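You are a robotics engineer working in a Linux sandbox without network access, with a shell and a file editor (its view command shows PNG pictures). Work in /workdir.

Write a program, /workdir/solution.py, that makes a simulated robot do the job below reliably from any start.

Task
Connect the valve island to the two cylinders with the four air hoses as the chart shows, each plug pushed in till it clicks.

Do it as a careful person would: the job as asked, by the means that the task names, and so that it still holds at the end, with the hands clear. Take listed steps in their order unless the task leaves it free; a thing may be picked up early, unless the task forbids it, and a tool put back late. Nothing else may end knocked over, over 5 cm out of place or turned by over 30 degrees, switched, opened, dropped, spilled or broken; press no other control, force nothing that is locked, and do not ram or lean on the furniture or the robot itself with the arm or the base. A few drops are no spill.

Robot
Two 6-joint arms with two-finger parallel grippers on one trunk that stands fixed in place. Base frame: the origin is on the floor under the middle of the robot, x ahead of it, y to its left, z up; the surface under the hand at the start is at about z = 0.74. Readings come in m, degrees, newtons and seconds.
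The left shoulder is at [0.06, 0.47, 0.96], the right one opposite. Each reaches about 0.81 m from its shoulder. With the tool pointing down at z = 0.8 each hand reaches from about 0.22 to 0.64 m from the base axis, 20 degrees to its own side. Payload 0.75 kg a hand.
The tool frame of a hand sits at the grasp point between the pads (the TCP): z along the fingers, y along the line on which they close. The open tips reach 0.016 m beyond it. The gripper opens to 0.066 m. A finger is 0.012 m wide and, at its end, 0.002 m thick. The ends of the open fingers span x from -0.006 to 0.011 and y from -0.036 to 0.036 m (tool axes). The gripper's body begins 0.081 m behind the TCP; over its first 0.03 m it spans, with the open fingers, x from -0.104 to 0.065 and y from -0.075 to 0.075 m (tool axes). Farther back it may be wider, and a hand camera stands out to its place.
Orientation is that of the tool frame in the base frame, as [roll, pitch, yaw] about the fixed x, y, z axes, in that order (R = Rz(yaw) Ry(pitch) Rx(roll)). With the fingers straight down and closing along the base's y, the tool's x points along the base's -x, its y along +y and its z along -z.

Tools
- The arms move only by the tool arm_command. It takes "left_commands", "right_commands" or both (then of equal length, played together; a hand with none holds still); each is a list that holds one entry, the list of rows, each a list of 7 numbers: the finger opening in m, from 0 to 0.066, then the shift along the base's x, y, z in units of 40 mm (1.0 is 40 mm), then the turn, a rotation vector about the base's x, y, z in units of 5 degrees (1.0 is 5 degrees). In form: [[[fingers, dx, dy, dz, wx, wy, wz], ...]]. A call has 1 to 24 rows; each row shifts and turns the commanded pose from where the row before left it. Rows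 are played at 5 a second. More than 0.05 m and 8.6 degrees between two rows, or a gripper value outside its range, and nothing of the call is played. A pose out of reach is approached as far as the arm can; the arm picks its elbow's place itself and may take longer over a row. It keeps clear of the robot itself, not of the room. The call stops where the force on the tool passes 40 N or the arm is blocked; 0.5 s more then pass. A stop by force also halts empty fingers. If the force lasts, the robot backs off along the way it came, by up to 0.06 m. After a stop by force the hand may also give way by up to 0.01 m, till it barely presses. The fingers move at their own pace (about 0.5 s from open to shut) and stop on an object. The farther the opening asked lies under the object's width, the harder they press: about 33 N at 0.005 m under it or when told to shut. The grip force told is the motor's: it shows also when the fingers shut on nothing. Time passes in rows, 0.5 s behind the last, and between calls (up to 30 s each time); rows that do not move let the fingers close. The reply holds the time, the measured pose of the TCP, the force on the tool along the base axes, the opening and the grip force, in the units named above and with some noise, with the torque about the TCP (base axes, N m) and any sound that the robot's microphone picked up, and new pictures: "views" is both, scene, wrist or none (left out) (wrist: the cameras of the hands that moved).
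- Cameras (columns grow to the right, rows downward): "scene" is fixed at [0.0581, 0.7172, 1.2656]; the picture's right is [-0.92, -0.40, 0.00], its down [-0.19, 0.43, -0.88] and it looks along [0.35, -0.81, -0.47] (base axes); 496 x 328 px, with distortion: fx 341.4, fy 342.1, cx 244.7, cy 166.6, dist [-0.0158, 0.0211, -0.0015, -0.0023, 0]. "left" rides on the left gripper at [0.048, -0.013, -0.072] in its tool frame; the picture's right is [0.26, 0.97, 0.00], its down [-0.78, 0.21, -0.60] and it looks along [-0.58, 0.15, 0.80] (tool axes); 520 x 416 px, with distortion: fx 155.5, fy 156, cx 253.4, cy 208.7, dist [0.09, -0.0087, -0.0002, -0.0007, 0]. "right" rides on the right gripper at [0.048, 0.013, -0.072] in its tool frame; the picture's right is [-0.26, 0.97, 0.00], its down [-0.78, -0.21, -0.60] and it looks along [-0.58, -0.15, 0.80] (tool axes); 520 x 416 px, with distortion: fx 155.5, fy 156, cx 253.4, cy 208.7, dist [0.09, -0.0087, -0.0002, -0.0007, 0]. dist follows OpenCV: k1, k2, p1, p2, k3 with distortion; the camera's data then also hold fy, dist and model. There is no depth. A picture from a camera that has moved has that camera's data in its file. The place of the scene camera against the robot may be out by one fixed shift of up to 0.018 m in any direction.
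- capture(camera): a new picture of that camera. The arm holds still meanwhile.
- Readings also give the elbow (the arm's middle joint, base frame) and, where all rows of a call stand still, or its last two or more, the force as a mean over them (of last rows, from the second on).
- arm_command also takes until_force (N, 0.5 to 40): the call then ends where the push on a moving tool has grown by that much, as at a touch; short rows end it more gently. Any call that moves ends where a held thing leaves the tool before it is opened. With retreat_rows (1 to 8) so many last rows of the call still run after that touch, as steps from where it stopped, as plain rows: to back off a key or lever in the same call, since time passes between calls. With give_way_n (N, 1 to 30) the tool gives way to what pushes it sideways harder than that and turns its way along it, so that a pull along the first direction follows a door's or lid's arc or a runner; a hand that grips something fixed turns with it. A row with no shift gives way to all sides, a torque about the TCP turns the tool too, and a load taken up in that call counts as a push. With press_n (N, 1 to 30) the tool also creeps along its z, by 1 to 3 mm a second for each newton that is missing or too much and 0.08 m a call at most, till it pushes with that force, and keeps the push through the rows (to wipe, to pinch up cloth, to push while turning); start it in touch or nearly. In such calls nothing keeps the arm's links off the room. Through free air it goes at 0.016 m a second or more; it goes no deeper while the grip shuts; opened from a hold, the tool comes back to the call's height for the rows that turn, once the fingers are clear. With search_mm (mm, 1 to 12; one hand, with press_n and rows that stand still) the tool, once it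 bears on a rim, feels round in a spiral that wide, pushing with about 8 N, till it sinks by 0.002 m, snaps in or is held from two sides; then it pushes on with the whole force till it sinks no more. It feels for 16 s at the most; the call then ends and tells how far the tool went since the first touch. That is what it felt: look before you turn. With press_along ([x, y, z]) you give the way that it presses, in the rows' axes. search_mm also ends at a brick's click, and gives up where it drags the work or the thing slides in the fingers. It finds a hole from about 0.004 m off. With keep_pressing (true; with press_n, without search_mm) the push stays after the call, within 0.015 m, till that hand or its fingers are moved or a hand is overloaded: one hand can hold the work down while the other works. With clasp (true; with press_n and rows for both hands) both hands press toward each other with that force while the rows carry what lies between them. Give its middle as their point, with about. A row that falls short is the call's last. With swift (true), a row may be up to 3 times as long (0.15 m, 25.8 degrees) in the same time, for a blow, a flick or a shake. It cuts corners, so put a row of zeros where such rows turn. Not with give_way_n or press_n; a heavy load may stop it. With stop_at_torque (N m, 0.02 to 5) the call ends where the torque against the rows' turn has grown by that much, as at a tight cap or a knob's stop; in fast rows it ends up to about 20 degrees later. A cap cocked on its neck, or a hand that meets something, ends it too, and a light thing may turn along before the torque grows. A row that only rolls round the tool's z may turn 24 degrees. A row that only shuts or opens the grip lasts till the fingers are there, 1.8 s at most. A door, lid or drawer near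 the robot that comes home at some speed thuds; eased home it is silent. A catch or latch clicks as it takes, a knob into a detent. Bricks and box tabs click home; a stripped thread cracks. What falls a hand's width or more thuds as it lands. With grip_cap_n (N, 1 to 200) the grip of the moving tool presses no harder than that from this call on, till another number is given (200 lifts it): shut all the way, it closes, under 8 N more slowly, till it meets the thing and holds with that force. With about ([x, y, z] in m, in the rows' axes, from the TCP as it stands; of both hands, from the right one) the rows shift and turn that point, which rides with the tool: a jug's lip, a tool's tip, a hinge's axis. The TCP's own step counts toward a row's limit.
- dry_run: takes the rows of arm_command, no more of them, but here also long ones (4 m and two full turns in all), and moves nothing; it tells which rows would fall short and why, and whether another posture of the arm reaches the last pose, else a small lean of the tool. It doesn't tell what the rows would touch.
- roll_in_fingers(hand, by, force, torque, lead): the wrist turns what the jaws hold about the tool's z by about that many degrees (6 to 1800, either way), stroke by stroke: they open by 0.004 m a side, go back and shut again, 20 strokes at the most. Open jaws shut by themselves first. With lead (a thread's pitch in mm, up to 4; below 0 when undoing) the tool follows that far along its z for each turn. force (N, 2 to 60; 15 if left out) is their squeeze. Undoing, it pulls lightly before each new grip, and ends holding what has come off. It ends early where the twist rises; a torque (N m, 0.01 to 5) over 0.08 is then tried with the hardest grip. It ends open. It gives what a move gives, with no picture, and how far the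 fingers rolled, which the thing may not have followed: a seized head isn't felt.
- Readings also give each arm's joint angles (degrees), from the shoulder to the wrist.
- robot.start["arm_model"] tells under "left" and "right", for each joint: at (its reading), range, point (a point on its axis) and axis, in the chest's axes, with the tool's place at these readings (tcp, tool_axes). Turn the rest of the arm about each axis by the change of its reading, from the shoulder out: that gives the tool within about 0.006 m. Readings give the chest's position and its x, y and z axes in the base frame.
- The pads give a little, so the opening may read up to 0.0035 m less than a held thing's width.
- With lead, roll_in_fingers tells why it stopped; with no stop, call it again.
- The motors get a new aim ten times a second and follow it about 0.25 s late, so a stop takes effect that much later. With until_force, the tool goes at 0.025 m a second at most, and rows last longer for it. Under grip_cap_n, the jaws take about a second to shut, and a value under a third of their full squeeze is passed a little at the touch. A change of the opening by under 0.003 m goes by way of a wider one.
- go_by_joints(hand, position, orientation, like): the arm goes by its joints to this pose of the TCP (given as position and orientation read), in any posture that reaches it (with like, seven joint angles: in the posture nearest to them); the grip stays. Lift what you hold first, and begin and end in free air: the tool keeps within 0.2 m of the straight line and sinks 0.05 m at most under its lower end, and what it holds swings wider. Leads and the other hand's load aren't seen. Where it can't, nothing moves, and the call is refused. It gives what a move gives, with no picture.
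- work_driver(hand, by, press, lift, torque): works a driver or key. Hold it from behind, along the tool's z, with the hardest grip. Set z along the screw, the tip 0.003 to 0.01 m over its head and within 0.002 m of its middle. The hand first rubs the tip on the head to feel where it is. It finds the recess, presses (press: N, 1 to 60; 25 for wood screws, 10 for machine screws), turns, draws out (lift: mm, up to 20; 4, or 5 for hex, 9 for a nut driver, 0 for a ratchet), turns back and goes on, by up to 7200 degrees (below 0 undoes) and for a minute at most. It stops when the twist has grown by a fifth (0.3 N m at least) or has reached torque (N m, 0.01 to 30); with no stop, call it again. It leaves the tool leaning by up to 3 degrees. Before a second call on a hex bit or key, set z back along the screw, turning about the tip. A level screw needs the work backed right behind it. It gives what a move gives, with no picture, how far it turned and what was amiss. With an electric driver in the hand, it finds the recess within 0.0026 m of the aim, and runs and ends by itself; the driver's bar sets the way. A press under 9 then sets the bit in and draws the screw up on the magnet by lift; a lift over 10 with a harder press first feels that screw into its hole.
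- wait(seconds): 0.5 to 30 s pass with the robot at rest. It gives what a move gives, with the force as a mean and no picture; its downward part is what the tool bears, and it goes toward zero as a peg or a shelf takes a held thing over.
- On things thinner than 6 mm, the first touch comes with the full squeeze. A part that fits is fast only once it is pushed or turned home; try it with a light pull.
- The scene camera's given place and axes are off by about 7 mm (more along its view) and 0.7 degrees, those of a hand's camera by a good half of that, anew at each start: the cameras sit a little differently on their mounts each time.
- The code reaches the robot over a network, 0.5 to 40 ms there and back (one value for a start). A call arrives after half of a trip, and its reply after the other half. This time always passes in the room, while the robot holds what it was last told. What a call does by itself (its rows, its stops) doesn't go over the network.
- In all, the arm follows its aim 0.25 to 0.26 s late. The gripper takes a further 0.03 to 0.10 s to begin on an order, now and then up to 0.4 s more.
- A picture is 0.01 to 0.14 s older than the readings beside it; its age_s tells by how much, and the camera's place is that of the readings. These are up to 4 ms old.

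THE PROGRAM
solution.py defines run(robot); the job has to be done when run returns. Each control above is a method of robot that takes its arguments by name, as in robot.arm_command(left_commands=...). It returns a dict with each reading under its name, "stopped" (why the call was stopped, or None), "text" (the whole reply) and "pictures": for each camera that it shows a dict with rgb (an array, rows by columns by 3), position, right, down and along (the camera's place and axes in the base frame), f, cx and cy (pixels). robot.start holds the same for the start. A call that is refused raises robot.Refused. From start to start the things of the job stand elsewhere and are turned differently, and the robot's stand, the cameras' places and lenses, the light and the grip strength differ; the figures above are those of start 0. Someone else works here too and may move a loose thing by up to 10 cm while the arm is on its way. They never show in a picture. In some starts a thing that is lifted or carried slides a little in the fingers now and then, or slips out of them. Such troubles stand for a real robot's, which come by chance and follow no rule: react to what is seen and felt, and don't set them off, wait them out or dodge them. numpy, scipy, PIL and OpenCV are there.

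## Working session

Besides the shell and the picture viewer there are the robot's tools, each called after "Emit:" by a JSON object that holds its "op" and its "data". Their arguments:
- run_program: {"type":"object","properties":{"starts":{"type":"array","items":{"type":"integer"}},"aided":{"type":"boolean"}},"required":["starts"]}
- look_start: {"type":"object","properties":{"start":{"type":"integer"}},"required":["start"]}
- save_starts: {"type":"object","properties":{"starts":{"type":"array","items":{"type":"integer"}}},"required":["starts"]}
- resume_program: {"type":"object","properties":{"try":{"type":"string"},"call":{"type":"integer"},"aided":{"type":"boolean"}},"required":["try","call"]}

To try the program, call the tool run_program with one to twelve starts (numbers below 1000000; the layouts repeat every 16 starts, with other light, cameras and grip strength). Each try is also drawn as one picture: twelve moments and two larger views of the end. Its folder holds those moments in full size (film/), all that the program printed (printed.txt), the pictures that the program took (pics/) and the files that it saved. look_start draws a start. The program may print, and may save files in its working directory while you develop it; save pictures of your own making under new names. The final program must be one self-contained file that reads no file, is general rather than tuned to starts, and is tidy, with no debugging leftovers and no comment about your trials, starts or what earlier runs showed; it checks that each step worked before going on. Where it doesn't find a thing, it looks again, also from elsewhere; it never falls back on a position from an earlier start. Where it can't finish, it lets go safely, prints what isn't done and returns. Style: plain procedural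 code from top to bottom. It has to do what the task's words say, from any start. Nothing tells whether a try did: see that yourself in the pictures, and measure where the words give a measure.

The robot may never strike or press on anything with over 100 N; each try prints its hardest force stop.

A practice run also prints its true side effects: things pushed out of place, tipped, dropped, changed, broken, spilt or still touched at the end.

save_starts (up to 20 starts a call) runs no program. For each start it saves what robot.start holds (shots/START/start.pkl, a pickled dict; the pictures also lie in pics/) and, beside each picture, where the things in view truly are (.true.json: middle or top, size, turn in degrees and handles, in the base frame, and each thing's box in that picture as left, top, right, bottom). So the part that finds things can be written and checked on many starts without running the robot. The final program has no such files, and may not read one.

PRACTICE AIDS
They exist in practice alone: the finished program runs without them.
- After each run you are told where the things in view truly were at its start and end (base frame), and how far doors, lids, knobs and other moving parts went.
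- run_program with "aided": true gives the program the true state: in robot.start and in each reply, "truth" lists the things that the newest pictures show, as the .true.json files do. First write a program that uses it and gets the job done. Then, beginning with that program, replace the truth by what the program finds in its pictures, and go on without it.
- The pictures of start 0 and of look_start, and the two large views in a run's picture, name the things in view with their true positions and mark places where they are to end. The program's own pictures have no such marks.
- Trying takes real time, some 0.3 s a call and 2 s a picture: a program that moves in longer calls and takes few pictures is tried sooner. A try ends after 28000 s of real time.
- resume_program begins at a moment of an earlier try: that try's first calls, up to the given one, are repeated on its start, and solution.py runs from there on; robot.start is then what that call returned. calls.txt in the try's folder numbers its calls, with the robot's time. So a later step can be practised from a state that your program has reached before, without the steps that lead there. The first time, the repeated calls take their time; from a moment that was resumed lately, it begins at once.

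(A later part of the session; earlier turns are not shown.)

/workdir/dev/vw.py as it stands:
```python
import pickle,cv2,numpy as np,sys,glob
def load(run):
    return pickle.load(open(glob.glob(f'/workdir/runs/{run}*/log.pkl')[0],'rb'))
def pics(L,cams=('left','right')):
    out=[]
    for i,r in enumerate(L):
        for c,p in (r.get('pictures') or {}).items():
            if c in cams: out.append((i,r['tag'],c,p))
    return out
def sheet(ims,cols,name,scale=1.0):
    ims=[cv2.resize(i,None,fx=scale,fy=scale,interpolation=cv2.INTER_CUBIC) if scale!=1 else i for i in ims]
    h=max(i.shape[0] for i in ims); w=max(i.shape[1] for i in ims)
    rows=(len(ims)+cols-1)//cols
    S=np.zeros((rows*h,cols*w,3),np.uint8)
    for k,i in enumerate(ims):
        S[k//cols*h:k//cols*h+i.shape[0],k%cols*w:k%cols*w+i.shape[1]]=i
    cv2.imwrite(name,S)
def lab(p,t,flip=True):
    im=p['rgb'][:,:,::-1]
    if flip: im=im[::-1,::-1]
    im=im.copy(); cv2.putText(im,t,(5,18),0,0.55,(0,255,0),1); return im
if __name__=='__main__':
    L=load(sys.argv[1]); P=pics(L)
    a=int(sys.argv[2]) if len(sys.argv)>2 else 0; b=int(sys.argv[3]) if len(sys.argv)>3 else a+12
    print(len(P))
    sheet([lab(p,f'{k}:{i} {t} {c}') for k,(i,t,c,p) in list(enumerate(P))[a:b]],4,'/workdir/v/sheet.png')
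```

```bash
cd /workdir; cat src/a_base.py src/b_pic.py src/e_arm.py
```

```text
"""Connects a valve island to two cylinders with four push-in air hoses.

Each hand works from its own camera: it finds the rig and the plugs, picks a plug off
the table, measures how the plug sits in the fingers, lines it up with its port and
pushes it in till it snaps.  Lengths are in metres, angles in radians unless named.
"""
import cv2
import numpy as np
from scipy.ndimage import map_coordinates
from scipy.spatial.transform import Rotation

MM = 0.001
DEG = np.pi / 180
X, Y, Z = np.eye(3)
HANDS = ("left", "right")
SIDE = {"left": 1, "right": -1}
TABLE = 0.74

# The rig's own frame: x into the port faces, y to the left, z up from the table.
PORT_Y = {"GATE IN": 0.330, "GATE OUT": 0.180, "1A": 0.066, "1B": 0.026,
          "2A": -0.026, "2B": -0.066, "PUSHER OUT": -0.180, "PUSHER IN": -0.330}
PORT_Z = 0.048

# The chart, as colour, valve port and cylinder port.  The inner valve ports come first,
# since the fingers need room beside them.
CHART = [("yellow", "1B", "PUSHER IN"), ("blue", "2A", "GATE OUT"),
         ("yellow", "2B", "GATE IN"), ("blue", "1A", "PUSHER OUT")]
HOSE_LENGTH = 0.58      # between the middles of its plugs


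def check(condition, trouble):
    """Ends the present attempt when a step has not worked."""
    if not condition:
        raise RuntimeError(trouble)


# ---------------------------------------------------------------- geometry

def turn(vector):
    return Rotation.from_rotvec(vector).as_matrix()


def turn_between(start, end):
    return Rotation.from_matrix(end @ start.T).as_rotvec()


def unit(v):
    return v / np.maximum(np.linalg.norm(v, axis=-1, keepdims=True), 1e-12)


def wrap(angle):
    return (angle + np.pi) % (2 * np.pi) - np.pi


def attitude(yaw=0.0, tilt=0.0, roll=0.0):
    """Tool axes: fingers down, tipped forward by tilt, rolled about the forward line."""
    return turn(yaw * Z) @ turn(roll * X) @ turn(-tilt * Y) @ np.diag([-1.0, 1.0, -1.0])


def read_pose(reply, hand):
    axes = Rotation.from_euler("xyz", reply[hand + "_orientation"], degrees=True)
    return np.array(reply[hand + "_position"], float), axes.as_matrix()


# ---------------------------------------------------------------- pictures

def make_view(reply, hand):
    """A hand's picture with its grey and colour maps and the poses that belong to it."""
    picture = reply["pictures"][hand]
    tcp, tool = read_pose(reply, hand)
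    u, _, vt = np.linalg.svd(np.array([picture[k] for k in ("right", "down", "along")]).T)
    rgb = np.asarray(picture["rgb"], np.float32)
    mat = rgb[:150].reshape(-1, 3)
    mat = mat[(mat.min(1) > 0.7 * mat.max(1)) & (mat.min(1) > 40) & (mat.max(1) < 250)]
    if len(mat) > 500:
        cast = np.median(mat / mat.mean(1, keepdims=True), axis=0)
        rgb = rgb / cast.astype(np.float32)
    red, green, blue = cv2.split(rgb)
    total = cv2.GaussianBlur(red + green + blue, (0, 0), 1.0) + 30
    return {"hand": hand, "lens": picture, "tcp": tcp, "tool": tool,
            "opening": reply[hand + "_grip_width"],
            "eye": tool.T @ (np.array(picture["position"]) - tcp), "axes": tool.T @ u @ vt,
            "clear": np.pad(np.ones(np.subtract(red.shape, 8), np.uint8), 4),
            "grey": (red + green + blue) / 3, "hue": (blue - red) / 2,
            "blue": (blue - red) / total, "yellow": (0.5 * (red + green) - blue) / total}


def project(view, points):
    """Pixels of points given in the tool's frame."""
    lens = view["lens"]
    local = (points - view["eye"]) @ view["axes"]
    depth = np.maximum(local[..., 2], 1e-3)
    x, y = np.clip(local[..., 0] / depth, -2, 2), np.clip(local[..., 1] / depth, -2, 2)
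    k1, k2, p1, p2, k3 = lens["dist"]
    r2 = x * x + y * y
    gain = 1 + r2 * (k1 + r2 * (k2 + r2 * k3))
    u = x * gain + 2 * p1 * x * y + p2 * (r2 + 2 * x * x)
    v = y * gain + p1 * (r2 + 2 * y * y) + 2 * p2 * x * y
    return np.stack([lens["f"] * u + lens["cx"], lens["fy"] * v + lens["cy"]], -1)


def sight_lines(view, pixels):
    """Directions of pixels in the tool's frame."""
    lens = view["lens"]
    matrix = np.array([[lens["f"], 0, lens["cx"]], [0, lens["fy"], lens["cy"]], [0, 0, 1.0]])
    flat = cv2.undistortPointsIter(np.asarray(pixels, float).reshape(-1, 1, 2), matrix,
                                   np.array(lens["dist"], float), None, None, (3, 40, 1e-8))
    flat = flat.reshape(-1, 2)
    return unit(np.c_[flat, np.ones(len(flat))]) @ view["axes"].T


def sample(image, pixels):
    return map_coordinates(image, [pixels[..., 1], pixels[..., 0]], order=1, mode="nearest")


def in_sight(view, pixels):
    """Whether these pixels lie in the picture, with nothing known to be in front of them."""
    rows, columns = view["clear"].shape
    u, v = np.moveaxis(np.clip(np.rint(pixels), 0, [columns - 1, rows - 1]).astype(int), -1, 0)
    return view["clear"][v, u] > 0


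# ---------------------------------------------------------------- fitting outlines

def segment(start, end, count, outward, kind):
    """Marks along an edge, as rows of point, tangent, outward direction and kind."""
    start, end = np.array(start, float), np.array(end, float)
    points = start + (np.arange(count)[:, None] + 0.5) / count * (end - start)
    return np.c_[points, np.tile(np.r_[unit(end - start), outward, kind], (count, 1))]


# Kinds of mark: darker inside, any step in grey, the end of a colour, a blue line.
DARK, STEP, BLUE, YELLOW, RING = range(5)


def responses(view, marks, reach):
    """How well the picture shows each mark at half-pixel offsets along its normal."""
    points, kinds = marks[:, :3], marks[:, 9]
    pixels = project(view, points)
    tangent = unit(project(view, points + 1e-4 * marks[:, 3:6]) - pixels)
    normal = tangent[:, ::-1] * [1, -1]
    outward = project(view, points + 1e-4 * marks[:, 6:9]) - pixels
    normal *= np.where((normal * outward).sum(1) < 0, -1, 1)[:, None]
    offsets = np.arange(-reach - 2, reach + 2.01, 0.5)
    grid = (pixels[:, None, None] + offsets[:, None, None] * normal[:, None, None]
            + np.array([-1.0, 0, 1])[:, None] * tangent[:, None, None])
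    score = np.zeros((len(marks), len(offsets) - 8))
    for kind in np.unique(kinds):
        mine = kinds == kind
        grey = sample(view["grey"], grid[mine]).mean(2)
        scale = 0.15 * grey.mean(1, keepdims=True) + 6
        step = (grey[:, 6:-2] - grey[:, 2:-6]) / scale
        if kind in (DARK, STEP):
            score[mine] = step if kind == DARK else np.abs(step)
            continue
        colour = sample(view["yellow" if kind == YELLOW else "blue"], grid[mine]).mean(2)
        if kind == RING:
            score[mine] = (colour[:, 4:-4] - 0.5 * (colour[:, :-8] + colour[:, 8:])) / 0.04
        else:
            hue = sample(view["hue"], grid[mine]).mean(2)
            score[mine] = (np.clip((colour[:, :-8] - colour[:, 8:]) / 0.10, 0, 1)
                           * 1.5 * np.hypot(step, (hue[:, 6:-2] - hue[:, 2:-6]) / scale))
    return pixels, normal, offsets[4:-4], score


def match(view, marks, reach):
    """The nearest clear edge of each mark: its pixel, its normal and how far to trust it."""
    pixels, normal, offsets, score = responses(view, marks, reach)
    inner = score[:, 1:-1]
    peaks = np.where((inner >= score[:, :-2]) & (inner >= score[:, 2:]), inner, 0)
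    best = np.argmax(np.sqrt(np.maximum(peaks, 0)) / (1 + (offsets[1:-1] / reach) ** 2), axis=1)
    rows = np.arange(len(marks))
    low, top, high = (score[rows, best + k] for k in range(3))
    shift = offsets[best + 1] + 0.25 * np.clip((high - low) / np.maximum(2 * top - low - high, 1e-6), -1, 1)
    trust = np.clip((peaks[rows, best] - 0.25) / 0.75, 0, 1) * in_sight(view, pixels)
    return pixels + shift[:, None] * normal, normal, trust


def fit_outline(view, outline, values, prior, spread, reaches):
    """Moves the values till outline(values), marks in the tool's frame, lies on the picture.

    Returns the values and, for each mark, how well the picture bears it out (0 to 1,
    or nan where it cannot be seen).
    """
    values = np.array(values, float)
    for reach in reaches:
        marks = outline(values)
        found, normal, trust = match(view, marks, reach)
        seen = in_sight(view, project(view, marks[:, :3]))

        def misses(trial):
            return ((project(view, outline(trial)[:, :3]) - found) * normal).sum(1)

        miss = misses(values)
        slopes = np.array([(misses(values + 1e-3 * d) - miss) / 1e-3 for d in np.diag(spread)]).T
        step = np.zeros(len(values))
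        for scale in (0.5 * reach, 0.3 * reach, 0.2 * reach + 0.2, 0.2 * reach + 0.2):
            weight = trust / (1 + ((miss + slopes @ step) / scale) ** 2) ** 2 / (2 * scale ** 2)
            step = -np.linalg.solve(slopes.T @ (weight[:, None] * slopes) + np.eye(len(values)),
                                    slopes.T @ (weight * miss) + (values - prior) / spread)
        values += step * spread
    support = trust * np.exp(-0.5 * (misses(values) / 0.8) ** 2)
    return values, np.where(seen, support, np.nan)


def contrast(view, marks, moved, gap):
    """Mean contrast across the marks for each set of their moved points."""
    _, normal, _, _ = responses(view, marks, 1)
    pixels = project(view, moved)
    inside = sample(view["grey"], pixels - gap * normal)
    outside = sample(view["grey"], pixels + gap * normal)
    return (np.clip((outside - inside) / (outside + inside + 10), -0.3, 0.3)
            * in_sight(view, pixels)).mean(-1)


def lattice(*axes):
    return np.stack(np.meshgrid(*axes, indexing="ij"), -1).reshape(-1, len(axes))



# ---------------------------------------------------------------- moving the arms
# Goals are true poses of the tool in the rig's frame.  Each arm keeps what its camera last
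# told about the error of its readings: a shift of the place and a lean of the axes.

JOINTS = [0, 1, 3, 4, 5, 6]
DEAD_BAND = np.array([0.06, 0.7, 0.28, 0.06, 0.06, 0.05]) * DEG     # friction, to either side
STIFFNESS = np.array([64, 156, 315, 37, 100, 8.0])                  # N m per radian
MOST_LAG = 0.065        # an aim farther from the tool counts as a blocked arm
WIDE = 0.066


def new_cell(robot):
    cell = {"robot": robot, "reply": robot.start, "heading": np.eye(3), "filled": [], "setbacks": 0,
            "snapped": False}
    for hand in HANDS:
        cell[hand] = {"cell": cell, "hand": hand, "side": SIDE[hand], "model": robot.start["arm_model"][hand],
                      "aim": read_pose(robot.start, hand), "grip": WIDE, "sag": np.zeros(6),
                      "shift": -np.array([0.5, 0, TABLE]), "lean": np.eye(3), "eye": None, "plug": None,
                      "thinnest": 0.0}
    return cell


def forward(arm, joints):
    """The tool's pose in the base frame and its Jacobian."""
    model, reply = arm["model"], arm["cell"]["reply"]
    axes, place = np.array(reply["chest axes"]).T, np.array(reply["chest position"])
    lines = []
    for angle, k in zip(joints, JOINTS):
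        axis, point = unit(np.array(model["axis"][k])), np.array(model["point"][k])
        lines.append((axes @ axis, axes @ point + place))
        step = turn(axis * (angle - model["at"][k] * DEG))
        place, axes = place + axes @ (point - step @ point), axes @ step
    place = place + axes @ model["tcp"]
    axes = Rotation.from_matrix(axes @ np.array(model["tool_axes"]).T).as_matrix()
    directions, points = np.array(lines).transpose(1, 0, 2)
    return (place, axes), np.c_[np.cross(directions, place - points), directions].T


def inverse(arm, pose, joints):
    """Joint angles for a pose in the base frame, reached from the given ones."""
    for _ in range(40):
        (place, axes), jacobian = forward(arm, joints)
        error = np.r_[pose[0] - place, turn_between(axes, pose[1])]
        if np.abs(error).max() < 1e-6:
            break
        step = np.linalg.solve(jacobian.T @ jacobian + 1e-5 * np.eye(6), jacobian.T @ error)
        joints = joints + step * min(1, 0.25 / np.abs(step).max())
        joints[2] = max(joints[2], 5 * DEG)
    return joints


def joints_now(arm):
    reply = arm["cell"]["reply"]
    return inverse(arm, read_pose(reply, arm["hand"]), np.array(reply[arm["hand"] + "_joint angles"])[JOINTS] * DEG)


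def joints_for(arm, pose):
    reading = arm["cell"]["heading"].T @ (pose[0] - arm["shift"]), arm["lean"].T @ pose[1]
    return inverse(arm, reading, joints_now(arm))


def pose_now(arm):
    place, axes = read_pose(arm["cell"]["reply"], arm["hand"])
    return arm["cell"]["heading"] @ place + arm["shift"], arm["lean"] @ axes


def set_pose_now(arm, pose):
    place, axes = read_pose(arm["cell"]["reply"], arm["hand"])
    arm["shift"], arm["lean"] = pose[0] - arm["cell"]["heading"] @ place, pose[1] @ axes.T


def grip_width(arm):
    return arm["cell"]["reply"][arm["hand"] + "_grip_width"]


def holding(arm):
    return arm["grip"] == 0 and arm["thinnest"] < grip_width(arm) < 0.0185


def resting_aim(arm):
    """The aim at which the arm stays where it is without pushing."""
    return forward(arm, joints_now(arm) + arm["sag"])[0]


def way_to(arm, aim):
    """The shift and the turn from the arm's aim to a new one, in the units of a row."""
    way = np.r_[aim[0] - arm["aim"][0], turn_between(arm["aim"][1], aim[1])]
    return way / np.repeat([0.04, 5 * DEG], 3)


def in_reach(arm, pose):
    row = [0.03] + way_to(arm, forward(arm, joints_for(arm, pose) + arm["sag"])[0]).tolist()
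    reply = arm["cell"]["robot"].dry_run(**{arm["hand"] + "_commands": [[row]]})
    return arm["hand"] + " hand would fall short" not in reply


def play(legs, step=0.03, still=1, look=False, free=True):
    """Takes each arm's aim in a straight line to a new one, with the fingers at arm["grip"]."""
    cell = legs[0][0]["cell"]
    ways = [way_to(arm, aim) for arm, aim in legs]
    count = max(int(max(np.linalg.norm(w[:3]) * 0.04 / step, np.linalg.norm(w[3:]) / 1.4)) + 1 for w in ways)
    rows = {}
    for (arm, aim), way in zip(legs, ways):
        rows[arm["hand"] + "_commands"] = ([[arm["grip"]] + (way / count).tolist()] * count
                                           + [[arm["grip"]] + [0.0] * 6] * still)
        arm["aim"] = aim
    for first in range(0, count + still, 24):
        views = {"views": "wrist"} if look and first + 24 >= count + still else {}
        cell["reply"] = cell["robot"].arm_command(
            **{name: [part[first:first + 24]] for name, part in rows.items()}, **views)
        record(cell)  #DBG
        cell["snapped"] |= "snap" in cell["reply"]["text"]
        if cell["reply"]["stopped"]:
            say("stopped:", cell["reply"]["stopped"])  #DBG
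            for arm, _ in legs:
                arm["aim"] = resting_aim(arm) if free else read_pose(cell["reply"], arm["hand"])
            return False
    return True


def learn_sag(arm, before):
    """Takes the joints' sag from how far they lag behind their aim after a free move from before."""
    now = joints_now(arm)
    went, lag = now - before, inverse(arm, arm["aim"], now) - now
    rate = np.interp(np.abs(went), [0.11 * DEG, 0.12 * DEG, 1.5 * DEG], [0, 0.5, 1])
    sag = arm["sag"] + rate * (lag - np.sign(went) * DEAD_BAND - arm["sag"])
    arm["sag"] = np.clip(np.clip(sag, lag - 1.2 * DEAD_BAND, lag + 1.2 * DEAD_BAND), -6 * DEG, 6 * DEG)


def check_hold(arm):
    check(arm["grip"] > 0 or holding(arm) or arm["cell"]["snapped"], "the plug slipped out of the fingers")


def move(legs, step=0.03, look=False, push=None):
    """Moves arms to poses, allowing for sag and friction.

    Push is a force along the rig's x; without one the way has to be free.
    """
    aims, starts = [], [joints_now(arm) for arm, _ in legs]
    for (arm, pose), now in zip(legs, starts):
        goal = joints_for(arm, pose)
        aim = goal + arm["sag"] + np.sign(goal - now) * DEAD_BAND
        if push:
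            jacobian = forward(arm, goal)[1][:3]
            bend = arm["cell"]["heading"][0] @ jacobian / STIFFNESS
            aim += bend * min(push, MOST_LAG / np.linalg.norm(jacobian @ bend))
        aims.append((arm, forward(arm, aim)[0]))
    done = play(aims, step, look=look, free=push is None)
    for (arm, _), before in zip(legs, starts):
        check_hold(arm)
        if push is None:
            check(done, "the arm was stopped on its way")
            learn_sag(arm, before)


def creep(arm, shift, way, look=False):
    """A short shift with no turn in it, since turns jolt the tool; across the way it is damped."""
    shift = arm["cell"]["heading"].T @ (0.7 * shift + 0.3 * (shift @ way) * way)
    done = play([(arm, (arm["aim"][0] + shift, arm["aim"][1]))], 0.004, look=look)
    check_hold(arm)
    return done


def ease(arm):
    """Takes any push off the tool."""
    play([(arm, resting_aim(arm))], 0.006, free=False)


def set_grip(arm, opening):
    arm["grip"] = opening
    for _ in range(2):
        if play([(arm, arm["aim"])], still=4, free=False):
            break


def picture(arm):
    """The arm's picture: the one that came with the last move, else a new one."""
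    cell, hand = arm["cell"], arm["hand"]
    if hand not in (cell["reply"].get("pictures") or {}):
        cell["reply"] = dict(cell["reply"], pictures=cell["robot"].capture(camera=hand)["pictures"])
        record(cell, True)  #DBG
    return make_view(cell["reply"], hand)


def look(arm):
    view = dict(picture(arm), eye=arm["eye"])
    hide_fingers(view)
    return view
```

```bash
cd /workdir; cat src/c_see.py src/d_plug.py
```

```text
# ---------------------------------------------------------------- the fingers

FINGER_X = 0.0025       # middle of a finger along the tool's x
FINGER_END = 0.016      # its end along the tool's z
# Sections of a finger: height above its end, front, rear, inner and outer face.
FINGER_SECTIONS = MM * np.array([(0, -5, 5, 0.5, 1), (39, -12.3, 12.3, 3, 18), (56, -23, 18, 5.5, 21),
                                 (67.5, -28.5, 28, 7, 22.5), (95, -22, 12.5, 10, 25.5)])
# The ends of a finger's front edge, as far up as it can meet the face of a port.
FINGER_FRONT = np.array([[FINGER_X - 0.005, 0, FINGER_END], [FINGER_X - 0.0224, 0, FINGER_END - 0.05]])


def finger_marks(opening):
    marks, run = [], 0.028
    for side in (1, -1):
        front = np.array([FINGER_X - 0.005, side * opening / 2, FINGER_END])
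        rear = front + 0.010 * X
        outer = rear + side * 0.0008 * Y
        marks += [segment(front, rear, 8, Z, DARK)[1:-1],
                  segment(front, front + run * np.array([-0.204, 0, -1]), 16, -X, DARK)[1:],
                  segment(outer, outer + run * np.array([0.204, side * 0.424, -1]), 16,
                          X + 0.3 * side * Y, DARK)[1:]]
    return np.vstack(marks)


def locate_camera(views):
    """Where the camera truly sits on its hand, from the open fingers in several pictures."""
    view = dict(views[0], grey=np.mean([v["grey"] for v in views], axis=0))
    marks = finger_marks(view["opening"])
    shifts = lattice(*[np.arange(-20, 21, 2) * MM] * 3)
    shift = shifts[contrast(view, marks, marks[:, :3] - shifts[:, None], 2).argmax()]
    shift, _ = fit_outline(view, lambda s: placed(marks, -s, np.eye(3)), shift, np.zeros(3),
                           np.full(3, 6 * MM), (4, 2, 1.5))
    return view["eye"] + shift


def hide(view, sections):
    """Strikes a solid off the picture; it is given as a chain of convex sections in the tool's frame."""
    pixels = (project(view, sections) * 16).astype(np.int32)
    for pair in zip(pixels, pixels[1:]):
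        cv2.fillConvexPoly(view["clear"], cv2.convexHull(np.vstack(pair)), 0, cv2.LINE_8, 4)


def hide_fingers(view):
    steps = np.arange(0, len(FINGER_SECTIONS) - 0.99, 0.5)
    sections = np.array([np.interp(steps, np.arange(len(column)), column) for column in FINGER_SECTIONS.T]).T
    for side in (1, -1):
        hide(view, np.array([lattice(FINGER_X + np.linspace(front, rear, 3),
                                     side * (view["opening"] / 2 + np.linspace(inner, outer, 3)),
                                     [FINGER_END - up]) for up, front, rear, inner, outer in sections]))
    view["clear"] = cv2.erode(view["clear"], np.ones((3, 3), np.uint8))


# ---------------------------------------------------------------- the rig

PLATE_FRONT, PLATE_BACK, PLATE_END, PLATE_TOP = -0.004, 0.108, 0.469, 0.010
BLOCK_TOP = 0.080
RING_X, RING_RADIUS = -0.0015, 0.00725


def port_centre(name):
    return np.array([RING_X, PORT_Y[name], PORT_Z])


def ring_marks(name, count):
    angle = np.arange(count) * 2 * np.pi / count
    outward = np.c_[np.zeros(count), np.cos(angle), np.sin(angle)]
    return np.c_[port_centre(name) + RING_RADIUS * outward, np.cross(X, outward), outward,
                 np.full(count, RING)]


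def block_marks():
    marks = []
    blocks = [(0.0, 0.095)] + [(y, 0.0198) for y in PORT_Y.values() if abs(y) > 0.1]
    for y, half in blocks:
        count = int(half / 0.005)
        marks += [segment((0, y - half, PLATE_TOP), (0, y + half, PLATE_TOP), count, Z, DARK),
                  segment((0, y - half, BLOCK_TOP), (0, y + half, BLOCK_TOP), count, Z, STEP)]
        marks += [segment((0, y + k * half, PLATE_TOP), (0, y + k * half, BLOCK_TOP), 6, k * Y, STEP)
                  for k in (1, -1)]
    for k in (1, -1):
        corner = (PLATE_BACK, k * PLATE_END, PLATE_TOP)
        marks += [segment((PLATE_FRONT, k * PLATE_END, PLATE_TOP), corner, 8, k * Y, DARK),
                  segment((PLATE_BACK, k * 0.41, PLATE_TOP), corner, 4, X + Z, DARK)]
    return np.vstack(marks)


EDGE_MARKS = segment((PLATE_FRONT, -PLATE_END, 0), (PLATE_FRONT, PLATE_END, 0), 120, -X - Z, DARK)


def rig_marks(ports):
    return np.vstack([EDGE_MARKS, block_marks()] + [ring_marks(name, 16) for name in ports])


def edge_share(support):
    """How much of the plate's front edge, as far as it is in sight, was found."""
    edge = support[:len(EDGE_MARKS)]
    return np.nansum(edge) / max(np.isfinite(edge).sum(), 10)


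def seen_from(marks, place, axes):
    """Marks of the rig's frame in the frame of a tool that stands at place with these axes."""
    return np.c_[(marks[:, :3] - place) @ axes, marks[:, 3:6] @ axes, marks[:, 6:9] @ axes, marks[:, 9]]


def refine_in_rig(view, marks, start, prior, spread, reaches):
    """The tool's place and axes in the rig's frame, and the support of each mark."""
    values = np.r_[start[0], turn_between(prior[1], start[1])]
    values, support = fit_outline(
        view, lambda v: seen_from(marks, v[:3], turn(v[3:]) @ prior[1]), values,
        np.r_[prior[0], 0, 0, 0], np.array(spread), reaches)
    return (values[:3], turn(values[3:]) @ prior[1]), support


def search_rig(view, marks, prior, slack):
    """Finds the plate's front edge, then the rings above it; slack is how far off the prior may be."""
    place, axes = prior
    trials = lattice(np.arange(-1, 1.001, 0.02) * (0.7 * slack + 0.15 * np.hypot(place[0], place[2])),
                     np.arange(-15, 15.1, 1.0) * DEG)
    turns = Rotation.from_rotvec(trials[:, 1:] * Z).as_matrix() @ axes
    moved = (EDGE_MARKS[::2, :3] - place - trials[:, :1, None] * X) @ turns
    _, normal, _, _ = responses(view, seen_from(EDGE_MARKS[::2], place, axes), 1)
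    pixels = project(view, moved)
    inside, outside = (sample(view["grey"], pixels + k * normal) for k in (-2, 2))
    far = np.minimum(outside, sample(view["grey"], pixels + 7 * normal))
    seen = in_sight(view, pixels)
    best = (np.clip((far - inside) / (far + inside + 10), -0.1, 0.45) * seen).sum(1).argmax()
    start = (place + trials[best, 0] * X, turns[best])
    start, _ = refine_in_rig(view, EDGE_MARKS, start, start, [0.01, 1e-4, 1e-4, 1e-3, 1e-3, 0.05], (4, 2))

    # Each lean of the hand puts that edge elsewhere on the table; the rings tell which is right.
    eye = view["eye"]
    ends = unit(seen_from(segment((PLATE_FRONT, start[0][1] - 0.1, 0), (PLATE_FRONT, start[0][1] + 0.1, 0), 2, Z, DARK), *start)[:, :3] - eye)
    blue = cv2.GaussianBlur(view["blue"], (0, 0), 1.5)
    rings = np.array([ring_marks(name, 6)[:, :3] for name in PORT_Y])
    centres = rings.mean(1, keepdims=True)
    spots = np.concatenate([rings, centres + 2.2 * (rings - centres)], axis=1)
    slides = np.arange(-slack, slack, 0.002)
    found = []
    for lean in lattice(np.arange(-9, 9.1, 1.5) * DEG, np.arange(-9, 9.1, 1.5) * DEG, [0]):
        tool = turn(lean) @ start[1]
        lines, origin = ends @ tool.T, tool @ eye + place[2] * Z
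        near, far = origin - lines * (origin[2] / lines[:, 2:])
        square = turn(np.arctan2(far[0] - near[0], far[1] - near[1]) * Z)
        at = np.array([PLATE_FRONT - (square @ near)[0], place[1], place[2]])
        moved = (spots - at - slides[:, None, None, None] * Y) @ (square @ tool)
        pixels = project(view, moved)
        colour = sample(blue, pixels)
        score = np.clip(np.minimum(colour[..., :6].mean(-1), 2 * colour[..., :6].min(-1) - colour[..., 6:].min(-1))
                        - colour[..., 6:].mean(-1), 0, 0.05)
        score = (np.sqrt(score) * in_sight(view, pixels[..., 0, :])).sum(1)
        found.append((score.max(), at + slides[score.argmax()] * Y, square @ tool))
    found.sort(key=lambda f: -f[0])
    spread = [slack / 2 + 0.002] * 2 + [0.003] + [0.07] * 3
    fits = [refine_in_rig(view, marks, f[1:], prior, spread, (5, 3, 2, 1.5)) for f in found[:4]]
    return max(fits, key=lambda f: np.nansum(f[1]))



# ---------------------------------------------------------------- plugs
# A plug's own frame: the origin in its middle, x toward the nipple, a flat of the hexagon up.

TIP, HEX_FRONT, HEX_REAR, HEX_CORNER, HEX_FLAT = 0.024, 0.010, -0.012, 0.009, 0.0078
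BOOT = [(-0.024, 0), (-0.024, 0.0045), (-0.020, 0.0066), (HEX_REAR, 0.0066), (HEX_REAR, 0)]
NIPPLE = [(HEX_FRONT, 0), (HEX_FRONT, 0.003), (0.0225, 0.003), (TIP, 0.002), (TIP, 0)]
HEXAGON = np.array([turn(k * 60 * DEG * X) @ Y for k in range(7)])
COLOUR_KIND = {"blue": BLUE, "yellow": YELLOW}


def turned_outline(profile, eye, kind):
    """Silhouette marks of a convex turned shape; the profile lists (x, radius) back to front."""
    profile = np.array(profile)
    runs = np.diff(profile, axis=0)
    slopes = np.arctan2(-runs[:, 1], runs[:, 0])
    across = np.hypot(eye[1], eye[2])
    spots = []
    for corner, run, slope in zip(profile, runs, slopes):
        count = int(run[0] / 0.002)
        for x, radius in corner + (np.arange(count)[:, None] + 0.5) / max(count, 1) * run:
            height = (radius - np.tan(slope) * (eye[0] - x)) / across
            if abs(height) < 1:
                spots += [(x, radius, slope, k * np.arccos(height)) for k in (1, -1)]
    for (x, radius), low, high in zip(profile[1:-1], slopes[:-1], slopes[1:]):
        for angle in (np.arange(24) + 0.5) * np.pi / 12:
            slope = np.arctan((radius - across * np.cos(angle)) / (eye[0] - x))
            if low <= slope <= high:
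                spots.append((x, radius, slope, angle))
    x, radius, slope, angle = np.array(spots).T[:, :, None]
    up = unit(eye * [0, 1, 1])
    radial = np.cos(angle) * up + np.sin(angle) * np.cross(X, up)
    points, outward = x * X + radius * radial, np.sin(slope) * X + np.cos(slope) * radial
    return np.c_[points, unit(np.cross(outward, eye - points)), outward, np.full(len(points), kind)]


def off_axis(marks, eye, x):
    """How far from the plug's axis the sight line to each mark passes the plane at x."""
    share = (x - marks[:, :1]) / (eye[0] - marks[:, :1])
    crossing = marks[:, :3] + share * (eye - marks[:, :3])
    return np.where(share[:, 0] >= 0, np.hypot(crossing[:, 1], crossing[:, 2]), np.inf)


def plug_marks(colour, eye):
    """The edges of a plug that show from the eye, both in the plug's frame."""
    boot, nipple = turned_outline(BOOT, eye, COLOUR_KIND[colour]), turned_outline(NIPPLE, eye, STEP)
    beside_hose = np.abs(boot[:, :3] @ unit(np.cross(X, eye))) > 0.004
    before_hexagon = (eye[0] < HEX_REAR) | (off_axis(boot, eye, HEX_REAR) > HEX_CORNER)
    marks = [boot[(beside_hose | (boot[:, 0] == HEX_REAR)) & before_hexagon],
             nipple[off_axis(nipple, eye, HEX_FRONT) > HEX_CORNER]]
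    corners = HEX_CORNER * HEXAGON
    normals = unit(corners[:-1] + corners[1:])
    facing = normals @ eye > HEX_FLAT + 0.12 * np.linalg.norm(eye)
    for i in range(6):
        if facing[i] or facing[i - 1]:
            marks.append(segment(corners[i] + HEX_REAR * X, corners[i] + HEX_FRONT * X, 8,
                                 unit(corners[i]), STEP))
        if facing[i]:
            marks.append(segment(corners[i] + HEX_FRONT * X, corners[i + 1] + HEX_FRONT * X, 5,
                                 X + normals[i], STEP))
    return np.vstack(marks)


def placed(marks, place, axes):
    return np.c_[marks[:, :3] @ axes.T + place, marks[:, 3:6] @ axes.T, marks[:, 6:9] @ axes.T, marks[:, 9]]


def fit_plug(view, colour, start, prior, spread, reaches):
    """Fits a plug in the tool's frame; spread is along and about the prior's axes."""
    def pose(v):
        return prior[0] + prior[1] @ v[:3], prior[1] @ turn(v[3:])

    values = np.r_[(start[0] - prior[0]) @ prior[1], turn_between(np.eye(3), prior[1].T @ start[1])]
    for part in (reaches[:-2], reaches[-2:]):
        place, axes = pose(values)
        marks = plug_marks(colour, (view["eye"] - place) @ axes)
        values, support = fit_outline(view, lambda v: placed(marks, *pose(v)), values, np.zeros(6),
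                                      np.array(spread), part)
    metal = marks[:, 9] == STEP
    support = np.nan_to_num(support)
    return {"colour": colour, "pose": pose(values), "boot": support[~metal].mean(), "metal": support[metal].mean(),
            "tip": support[marks[:, 0] > 0.02].sum() / 8, "marks": placed(marks, *pose(values)), "support": support}


# Spots around the middle of a boot, in mm along and across: boot, hose, hexagon, bare mat.
END_SPOTS = np.array([(2, 0), (1, 4.5), (1, -4.5), (-2, 4.5), (-2, -4.5), (-4, 0), (-12, 0), (-20, 0),
                      (8, 0), (12, 0), (16, 0), (22, 0), (9, 5), (9, -5),
                      (0, 12), (0, -12), (-14, 8), (-14, -8)]) * MM


def distinct(ends, gap=0.013):
    """Of sightings that share a boot, only the best; the best come first."""
    kept = []
    for end in sorted(ends, key=lambda e: -e["quality"]):
        boot = end["at"][:2] - 0.016 * turn(end["yaw"] * Z)[:2, 0]
        if all(np.linalg.norm(boot - other) > gap for _, other in kept):
            kept.append((end, boot))
    return [end for end, _ in kept]


def find_ends(view, place, axes, colour, span):
    """Loose plugs in a picture taken with the tool at this place and these axes in the rig's frame."""
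    cell = 1.5 * MM
    steps = np.arange(-span, span, cell)
    ground = (lattice(steps, steps, [HEX_FLAT]) + place * [1, 1, 0]).reshape(len(steps), -1, 3)
    local = (ground - place) @ axes
    pixels = project(view, local)
    seen = (in_sight(view, pixels) & (unit(local - view["eye"]) @ axes[2] < -0.45)).astype(np.float32)
    paints = {each: np.clip((sample(view[each], pixels) - 0.05) / 0.17, 0, 1) * seen for each in COLOUR_KIND}
    paint = paints[colour]
    spots = np.argwhere(cv2.blur(paint, (5, 5)) > 0.55)
    if not len(spots):
        return []
    yaws = np.arange(36) * 10 * DEG
    cos, sin = np.cos(yaws)[:, None], np.sin(yaws)[:, None]
    along, across = END_SPOTS.T / cell
    where = spots[:, None, None, ::-1] + np.stack([sin * along + cos * across, cos * along - sin * across], -1)
    tint, bare = sample(paint, where), sample(np.maximum(*paints.values()), where[..., 8:14, :])
    score = (0.25 * (tint[..., :6].mean(-1) + tint[..., :6].min(-1) + tint[..., 6:8].mean(-1) + tint[..., 6:8].max(-1))
             - bare.mean(-1) - 0.5 * np.minimum(tint[..., 14::2].mean(-1), tint[..., 15::2].mean(-1))
             - 3 * (1 - sample(seen, where).mean(-1)))
    ends = []
    while score.max() > 0.6:
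        i, k = np.unravel_index(score.argmax(), score.shape)
        shape = score[i, k]
        score[np.outer(np.linalg.norm(spots - spots[i], axis=1) * cell < 0.010, np.cos(yaws - yaws[k]) > 0.5)] = 0
        boot, close = ground[tuple(spots[i])], place[2] < 0.075
        sight = boot - place - axes @ view["eye"]
        fits = []
        for turned, lift in lattice(np.array([0, -10, 10, -20, 20]) * DEG, [0, -0.005, 0.005, 0.01] if close else [0]):
            lying = turn((yaws[k] + turned) * Z)
            guess = (boot + lift * sight / sight[2] + 0.016 * lying[:, 0] - place) @ axes, axes.T @ lying
            spread = [0.005, 0.005, 0.006, 0.2, 0.02, 0.2] if close else [0.005, 0.005, 0.001, 0.02, 0.02, 0.2]
            fits.append(fit_plug(view, colour, guess, guess, spread, (7, 4, 3, 2, 1.5)[not close:]))
        end = max(fits, key=lambda f: f["boot"] + f["metal"])
        heading = axes @ end["pose"][1][:, 0]
        end.update(at=place + axes @ end["pose"][0], yaw=np.arctan2(heading[1], heading[0]),
                   quality=shape + end["boot"] + end["metal"])
        ends.append(end)
    return distinct(ends)
```

```bash
cd /workdir; cat dev/T.py dev/dbg.py dev/tr.py dev/takes.py dev/build.sh; python dev/takes.py 027
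```

```text
import sys,glob,pickle,os
sys.path.insert(0,'/workdir/dev')
from vw import sheet
for f in sorted(glob.glob('/workdir/src/[a-z]_*.py')): exec(compile(''.join(l if not l.rstrip().endswith('#DBG') else '\n' for l in open(f)),f,'exec'))
np.set_printoptions(precision=2,suppress=True,linewidth=200)
def log(run,s=None):
    g=sorted(glob.glob(f'/workdir/runs/{run}_start{"*" if s is None else s}/log.pkl'))[0]; return pickle.load(open(g,'rb'))
def survey(s): return log('01[45]',s)
def show(view,marks=None,sup=None,box=None,s=2,g=0.7,text='',pts=None):
    im=view['lens']['rgb'][::-1,::-1,::-1]; H,W=im.shape[:2]
    x0,y0,x1,y1=box or (0,0,W,H)
    im=(255*(im[y0:y1,x0:x1]/255.)**g).astype(np.uint8)
    im=cv2.resize(im,None,fx=s,fy=s,interpolation=cv2.INTER_CUBIC)
    def P(p): return (int(round(((W-1-p[0]-x0+.5)*s-.5)*16)),int(round(((H-1-p[1]-y0+.5)*s-.5)*16)))
    if marks is not None:
        for i,p in enumerate(project(view,marks[:,:3])):
            c=(0,255,0) if sup is None else (255,0,255) if np.isnan(sup[i]) else (0,int(255*min(1,sup[i]*1.5)),int(255*(1-sup[i])))
            cv2.circle(im,P(p),16 if s<3 else 20,c,-1,cv2.LINE_AA,4)
    if pts is not None:
        for p in pts: cv2.circle(im,P(p),64,(0,0,255),1,cv2.LINE_AA,4)
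    cv2.putText(im,text,(4,14),0,.45,(0,255,255),1); return im
def marked(L,tags=None,lo=0,hi=9999):
    for i,r in enumerate(L):
        for m in r.get('marks',[]):
            if (tags is None or m['tag'] in tags) and lo<=i<=hi:
                v=make_view(r,m['hand']); v['eye']=m['eye']; hide_fingers(v); yield i,m,v
def draw(i,m,v,box=None,s=1,bare=False):
    if 'marks' in m: mk,su=m['marks'],m['support']
    elif 'support' in m: mk,su=seen_from(RIG_MARKS,*m['pose']),m['support']
    else: mk=su=None
    return show(v,None if bare else mk,su,box=box,s=s,text=f"{i} {m['tag']} {m['hand']}")

class FakeRobot: pass
def fake(L,i=0):
    r=FakeRobot(); r.start=L[0]; c=new_cell(r); c['reply']=L[i]; return c


# ---- development only
import pickle, time, traceback
np.set_printoptions(precision=1, suppress=True, linewidth=220)
LOG, LINES, LIMIT, SETBACKS = [], [], 760, 7
def record(cell, shot=False):
    r = cell["reply"]
    if not shot and len(LOG) > LIMIT: raise KeyError("call limit")
    LOG.append(dict(r, shot=shot, tag="", aims={h: cell[h]["aim"] for h in HANDS}, sag={h: cell[h]["sag"].copy() for h in HANDS}, marks=[]))
def say(*a):
    LINES.append("[%d] " % len(LOG) + " ".join("%.3g" % x if isinstance(x, float) else str(x) for x in a))
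def mark(arm, tag, view, what):
    LOG[-1]["marks"].append(dict(what, tag=tag, hand=arm["hand"], eye=view["eye"], now=pose_now(arm), plug=arm["plug"]))
def snapshot(cell, name):
    r = cell["robot"].capture(camera="scene")
    cv2.imwrite("s_%03d_%s.png" % (len(LOG), name.replace(" ", "")), np.asarray(r["pictures"]["scene"]["rgb"])[:, :, ::-1])
    open("trace.txt", "w").write("\n".join(LINES) + "\n")
def true_tip(arm, port):
    r = arm["cell"]["reply"]
    if arm["hand"] not in (r.get("pictures") or {}) or "truth" not in r: return ""
    p = read_pose(r, arm["hand"])[0]
    ps = [t for t in r["truth"] if t["name"] == "hose plug"]
    if not ps: return ""
    t = min(ps, key=lambda t: np.linalg.norm(t["centre"] - p))
    y, e = np.radians(t["yaw"]), np.radians(t["tilt"] - 90)
    tip = np.array(t["centre"]) + 0.024 * np.array([-np.sin(y) * np.cos(e), np.cos(y) * np.cos(e), np.sin(e)])
    return "TRUE %s yaw %d pitch %d" % ((tip - [0, PORT_Y[port], 0.788]) / MM, t["yaw"] + 90, t["tilt"] - 90)
def held_text(arm):
    p = arm["plug"]; m, f = p["pose"]
    return "%s tilt %.1f yaw %.1f roll %.0f boot %.2f metal %.2f tip %.2f w %.1f" % (m / MM, np.degrees(np.arcsin(f[2, 0])), np.degrees(np.arcsin(f[1, 0])), np.degrees(np.arctan2(-f[1, 2], f[1, 1])), p["boot"], p["metal"], p["tip"], grip_width(arm) / MM)
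def ends_text(ends):
    return ["%s(%d %d %.1f y%d q%.1f m%.1f)" % (e["colour"][0], *(e["at"] / MM), e["yaw"] / DEG, e["quality"], e["metal"]) for e in ends]
def force_text(arm):
    return "F" + str(np.array(arm["cell"]["reply"][arm["hand"] + "_contact_force"]).round().astype(int))
_run = run
def run(robot):
    t = time.time()
    try:
        _run(robot)
    except Exception:
        LINES.append(traceback.format_exc()); print(LINES[-1][-600:])
    finally:
        open("trace.txt", "w").write("\n".join(LINES) + "\n")
        pickle.dump([dict(robot.start, tag="start", marks=[])] + LOG, open("log.pkl", "wb"))
        print("calls", len(LOG), "real %d s" % (time.time() - t))
# tr.py run start lo hi [maxlen]: trace with weak detections dropped
import sys,re
a=sys.argv; lo,hi=int(a[3]),int(a[4]); skip=a[5].split(',') if len(a)>5 else []
for l in open(f'/workdir/runs/{a[1]}_start{a[2]}/trace.txt'):
    m=re.match(r'\[(\d+)\]',l)
    if m and lo<=int(m[1])<=hi and not any(k in l for k in skip):
        l=re.sub(r' [by]\([^)]*q(0\.\d|1\.[0-5]) m[^)]*\)','',l.rstrip()); l=re.sub(r' +',' ',l).replace('[ ','[').replace(' ]',']')
        l=l.replace('(the readings are from after the stop); the commanded pose is now the measured one','').replace('the force on the tool passed its limit at','')
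        print(l[:230])
# takes.py run [all]: takes that were hemmed in, leaning or went wrong
import sys,re,glob
n=0;bad=0
for f in sorted(glob.glob(f'/workdir/runs/{sys.argv[1]}_start*/trace.txt')):
    s=re.search(r'start(\d+)',f)[1]; ls=open(f).read().split('\n')
    idx=[i for i,l in enumerate(ls) if ' take ' in l]
    for a,b in zip(idx,idx[1:]+[len(ls)]):
        t=ls[a]; room=[float(x) for x in re.search(r'room \[(.*?)\]',t)[1].split()]
        lean=re.search(r'lean (\S+)',t); lean=float(lean[1]) if lean else 0
        blk='\n'.join(ls[a:b]); n+=1
        d=re.search(r'down \[(.*?)\].*seen z (\S+)',blk); g=re.search(r'grasped \[(.*?)\].* (\S+)$',blk,re.M); h=re.search(r'held \[(.*?)\] tilt (\S+)',blk); F=re.search(r'FAILED (.*)',blk)
        F=F[1][:34] if F and 'made out' not in F[1] else ''; bad+=bool(F)
        if min(room)<13 or F or abs(lean)>10 or len(sys.argv)>2:
            print(s,t.split()[0],t.split()[1][0],t.split()[3][0],'room %2d'%min(room),'lean %3d'%lean,'down',d and d[1].split()[2],'z',d and d[2],'w',g and g[2][3:],'held',h and ' '.join(h[1].split()[::2]),h and h[2],F)
print(n,bad)
#!/bin/bash
# build.sh [final]
cd /workdir
if [ "$1" = final ]; then cat src/[a-z]_*.py | grep -v '#DBG$' > solution.py; else cat src/[a-z]_*.py dev/dbg.py > solution.py; fi
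python -m py_compile solution.py && wc -l solution.py
32 [3] r y room 30 lean -20 down -0.2 z 16.3 w 145 held None None 
32 [54] l y room 11 lean   0 down -0.9 z 6.5 w 044 held None None 
32 [150] r b room  8 lean   0 down 1.2 z 11.3 w 046 held None None 
32 [217] r y room  9 lean   0 down 1.7 z 10.9 w 044 held None None 
32 [426] r y room 30 lean -16 down 0.7 z 12.7 w 164 held -2.2 13.5 8.1 
35 [130] l y room  9 lean   0 down 3.5 z 7.8 w 046 held None None 
35 [180] r y room  9 lean   0 down 4.1 z 8.3 w 046 held None None 
39 [69] l b room 12 lean   0 down 1.6 z 11.0 w 168 held None None 
39 [234] l b room 22 lean   0 down 1.1 z 11.8 w 168 held -0.8 10.8 10.1 the plug sat badly in the fingers
40 [27] l y room  8 lean -16 down 4.5 z -0.4 w 046 held None None 
40 [281] l b room 30 lean -12 down 2. z 2.6 w 144 held -0.5 13.6 15.7 
40 [353] r y room 30 lean   0 down 4.7 z 11.4 w 165 held -1.8 14.4 15.0 the plug sat badly in the fingers
41 [64] l b room 30 lean  24 down 1.2 z 13.1 w 144 held None None 
41 [89] r b room  8 lean   0 down 3.3 z 9.4 w 045 held None None 
41 [118] r b room  8 lean   0 down 10.4 z 7.0 w 166 held 2.8 14.6 11.5 the plug sat badly in the fingers
41 [157] r b room 17 lean   0 down None z None w None held None None a plug was no longer where it had 
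41 [170] r b room 17 lean   0 down None z None w None held None None a plug was no longer where it had 
41 [225] l y room 30 lean  11 down 3.8 z 9.4 w 161 held None None 
41 [310] l b room  8 lean   0 down -1.1 z 14.7 w 04 held None None 
41 [334] l b room 18 lean   0 down 4.6 z 14.4 w 165 held -0.8 15.4 8.7 the plug sat badly in the fingers
42 [94] r b room  9 lean   0 down 0.2 z 11.1 w 043 held None None 
42 [188] r y room 29 lean  15 down 0.4 z 9.2 w 146 held -1.5 14.2 17.2 the plug sat badly in the fingers
42 [228] r y room 30 lean   0 down None z None w None held None None a plug was no longer where it had 
42 [241] r y room 30 lean   0 down None z None w None held None None a plug was no longer where it had 
42 [342] l b room  8 lean   0 down 12.3 z 8.2 w  held None None the fingers missed the plug
42 [366] l b room  8 lean   0 down 0.9 z 7.4 w 043 held None None 
42 [489] r b room 30 lean   0 down 1.5 z 9.2 w 167 held -2. 10.8 17.4 the plug sat badly in the fingers
42 [547] r b room 30 lean   0 down 1.1 z 10.1 w 165 held -1.4 10.7 16.3 the plug sat badly in the fingers
42 [602] r b room 30 lean   0 down 1.9 z 9.5 w 165 held -1.7 11. 15.9 the plug sat badly in the fingers
44 [30] l y room 30 lean -12 down 1.3 z 6.5 w 16 held -2.9 14.6 13.2 the plug sat badly in the fingers
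44 [136] r b room  8 lean   0 down -0.9 z 10.2 w 044 held None None 
44 [159] r b room 11 lean   0 down 5.1 z 9.7 w 164 held -0.4 15.1 14.3 the plug sat badly in the fingers
44 [199] r b room 10 lean   0 down -0.1 z 9.3 w 044 held None None 
44 [324] r b room 20 lean  18 down 2.6 z 6.6 w 148 held None None 
45 [97] r b room 23 lean   0 down 3.1 z 8.4 w 165 held -0.5 14.6 14.3 the plug sat badly in the fingers
45 [234] r b room 30 lean  11 down 4.4 z 9.1 w 146 held None None 
45 [259] l b room  9 lean   0 down -0.3 z 11.8 w 043 held None None 
46 [114] r b room  8 lean   0 down 0.3 z 7.8 w 046 held None None 
46 [233] r y room 11 lean   0 down 0.4 z 7.7 w 046 held None None 
46 [301] r b room 30 lean   0 down 1.4 z 7.1 w 167 held None None the port 1A was not found
47 [66] l y room 30 lean -20 down 1.5 z 9.2 w 146 held None None 
47 [118] r b room 30 lean   0 down 3.7 z 7.5 w 165 held -3.1 12.4 16.9 a plug was no longer where it had 
47 [187] r y room 30 lean  14 down -6.2 z 15.7 w 143 held -3. 12.7 36.1 the plug sat badly in the fingers
47 [250] r y room 30 lean   2 down None z None w None held None None a plug was no longer where it had 
47 [265] r y room 30 lean   2 down None z None w None held None None a plug was no longer where it had 
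47 [280] r y room 30 lean   1 down None z None w None held None None a plug was no longer where it had 
47 [296] r y room 30 lean   1 down None z None w None held None None a plug was no longer where it had 
142 23
```

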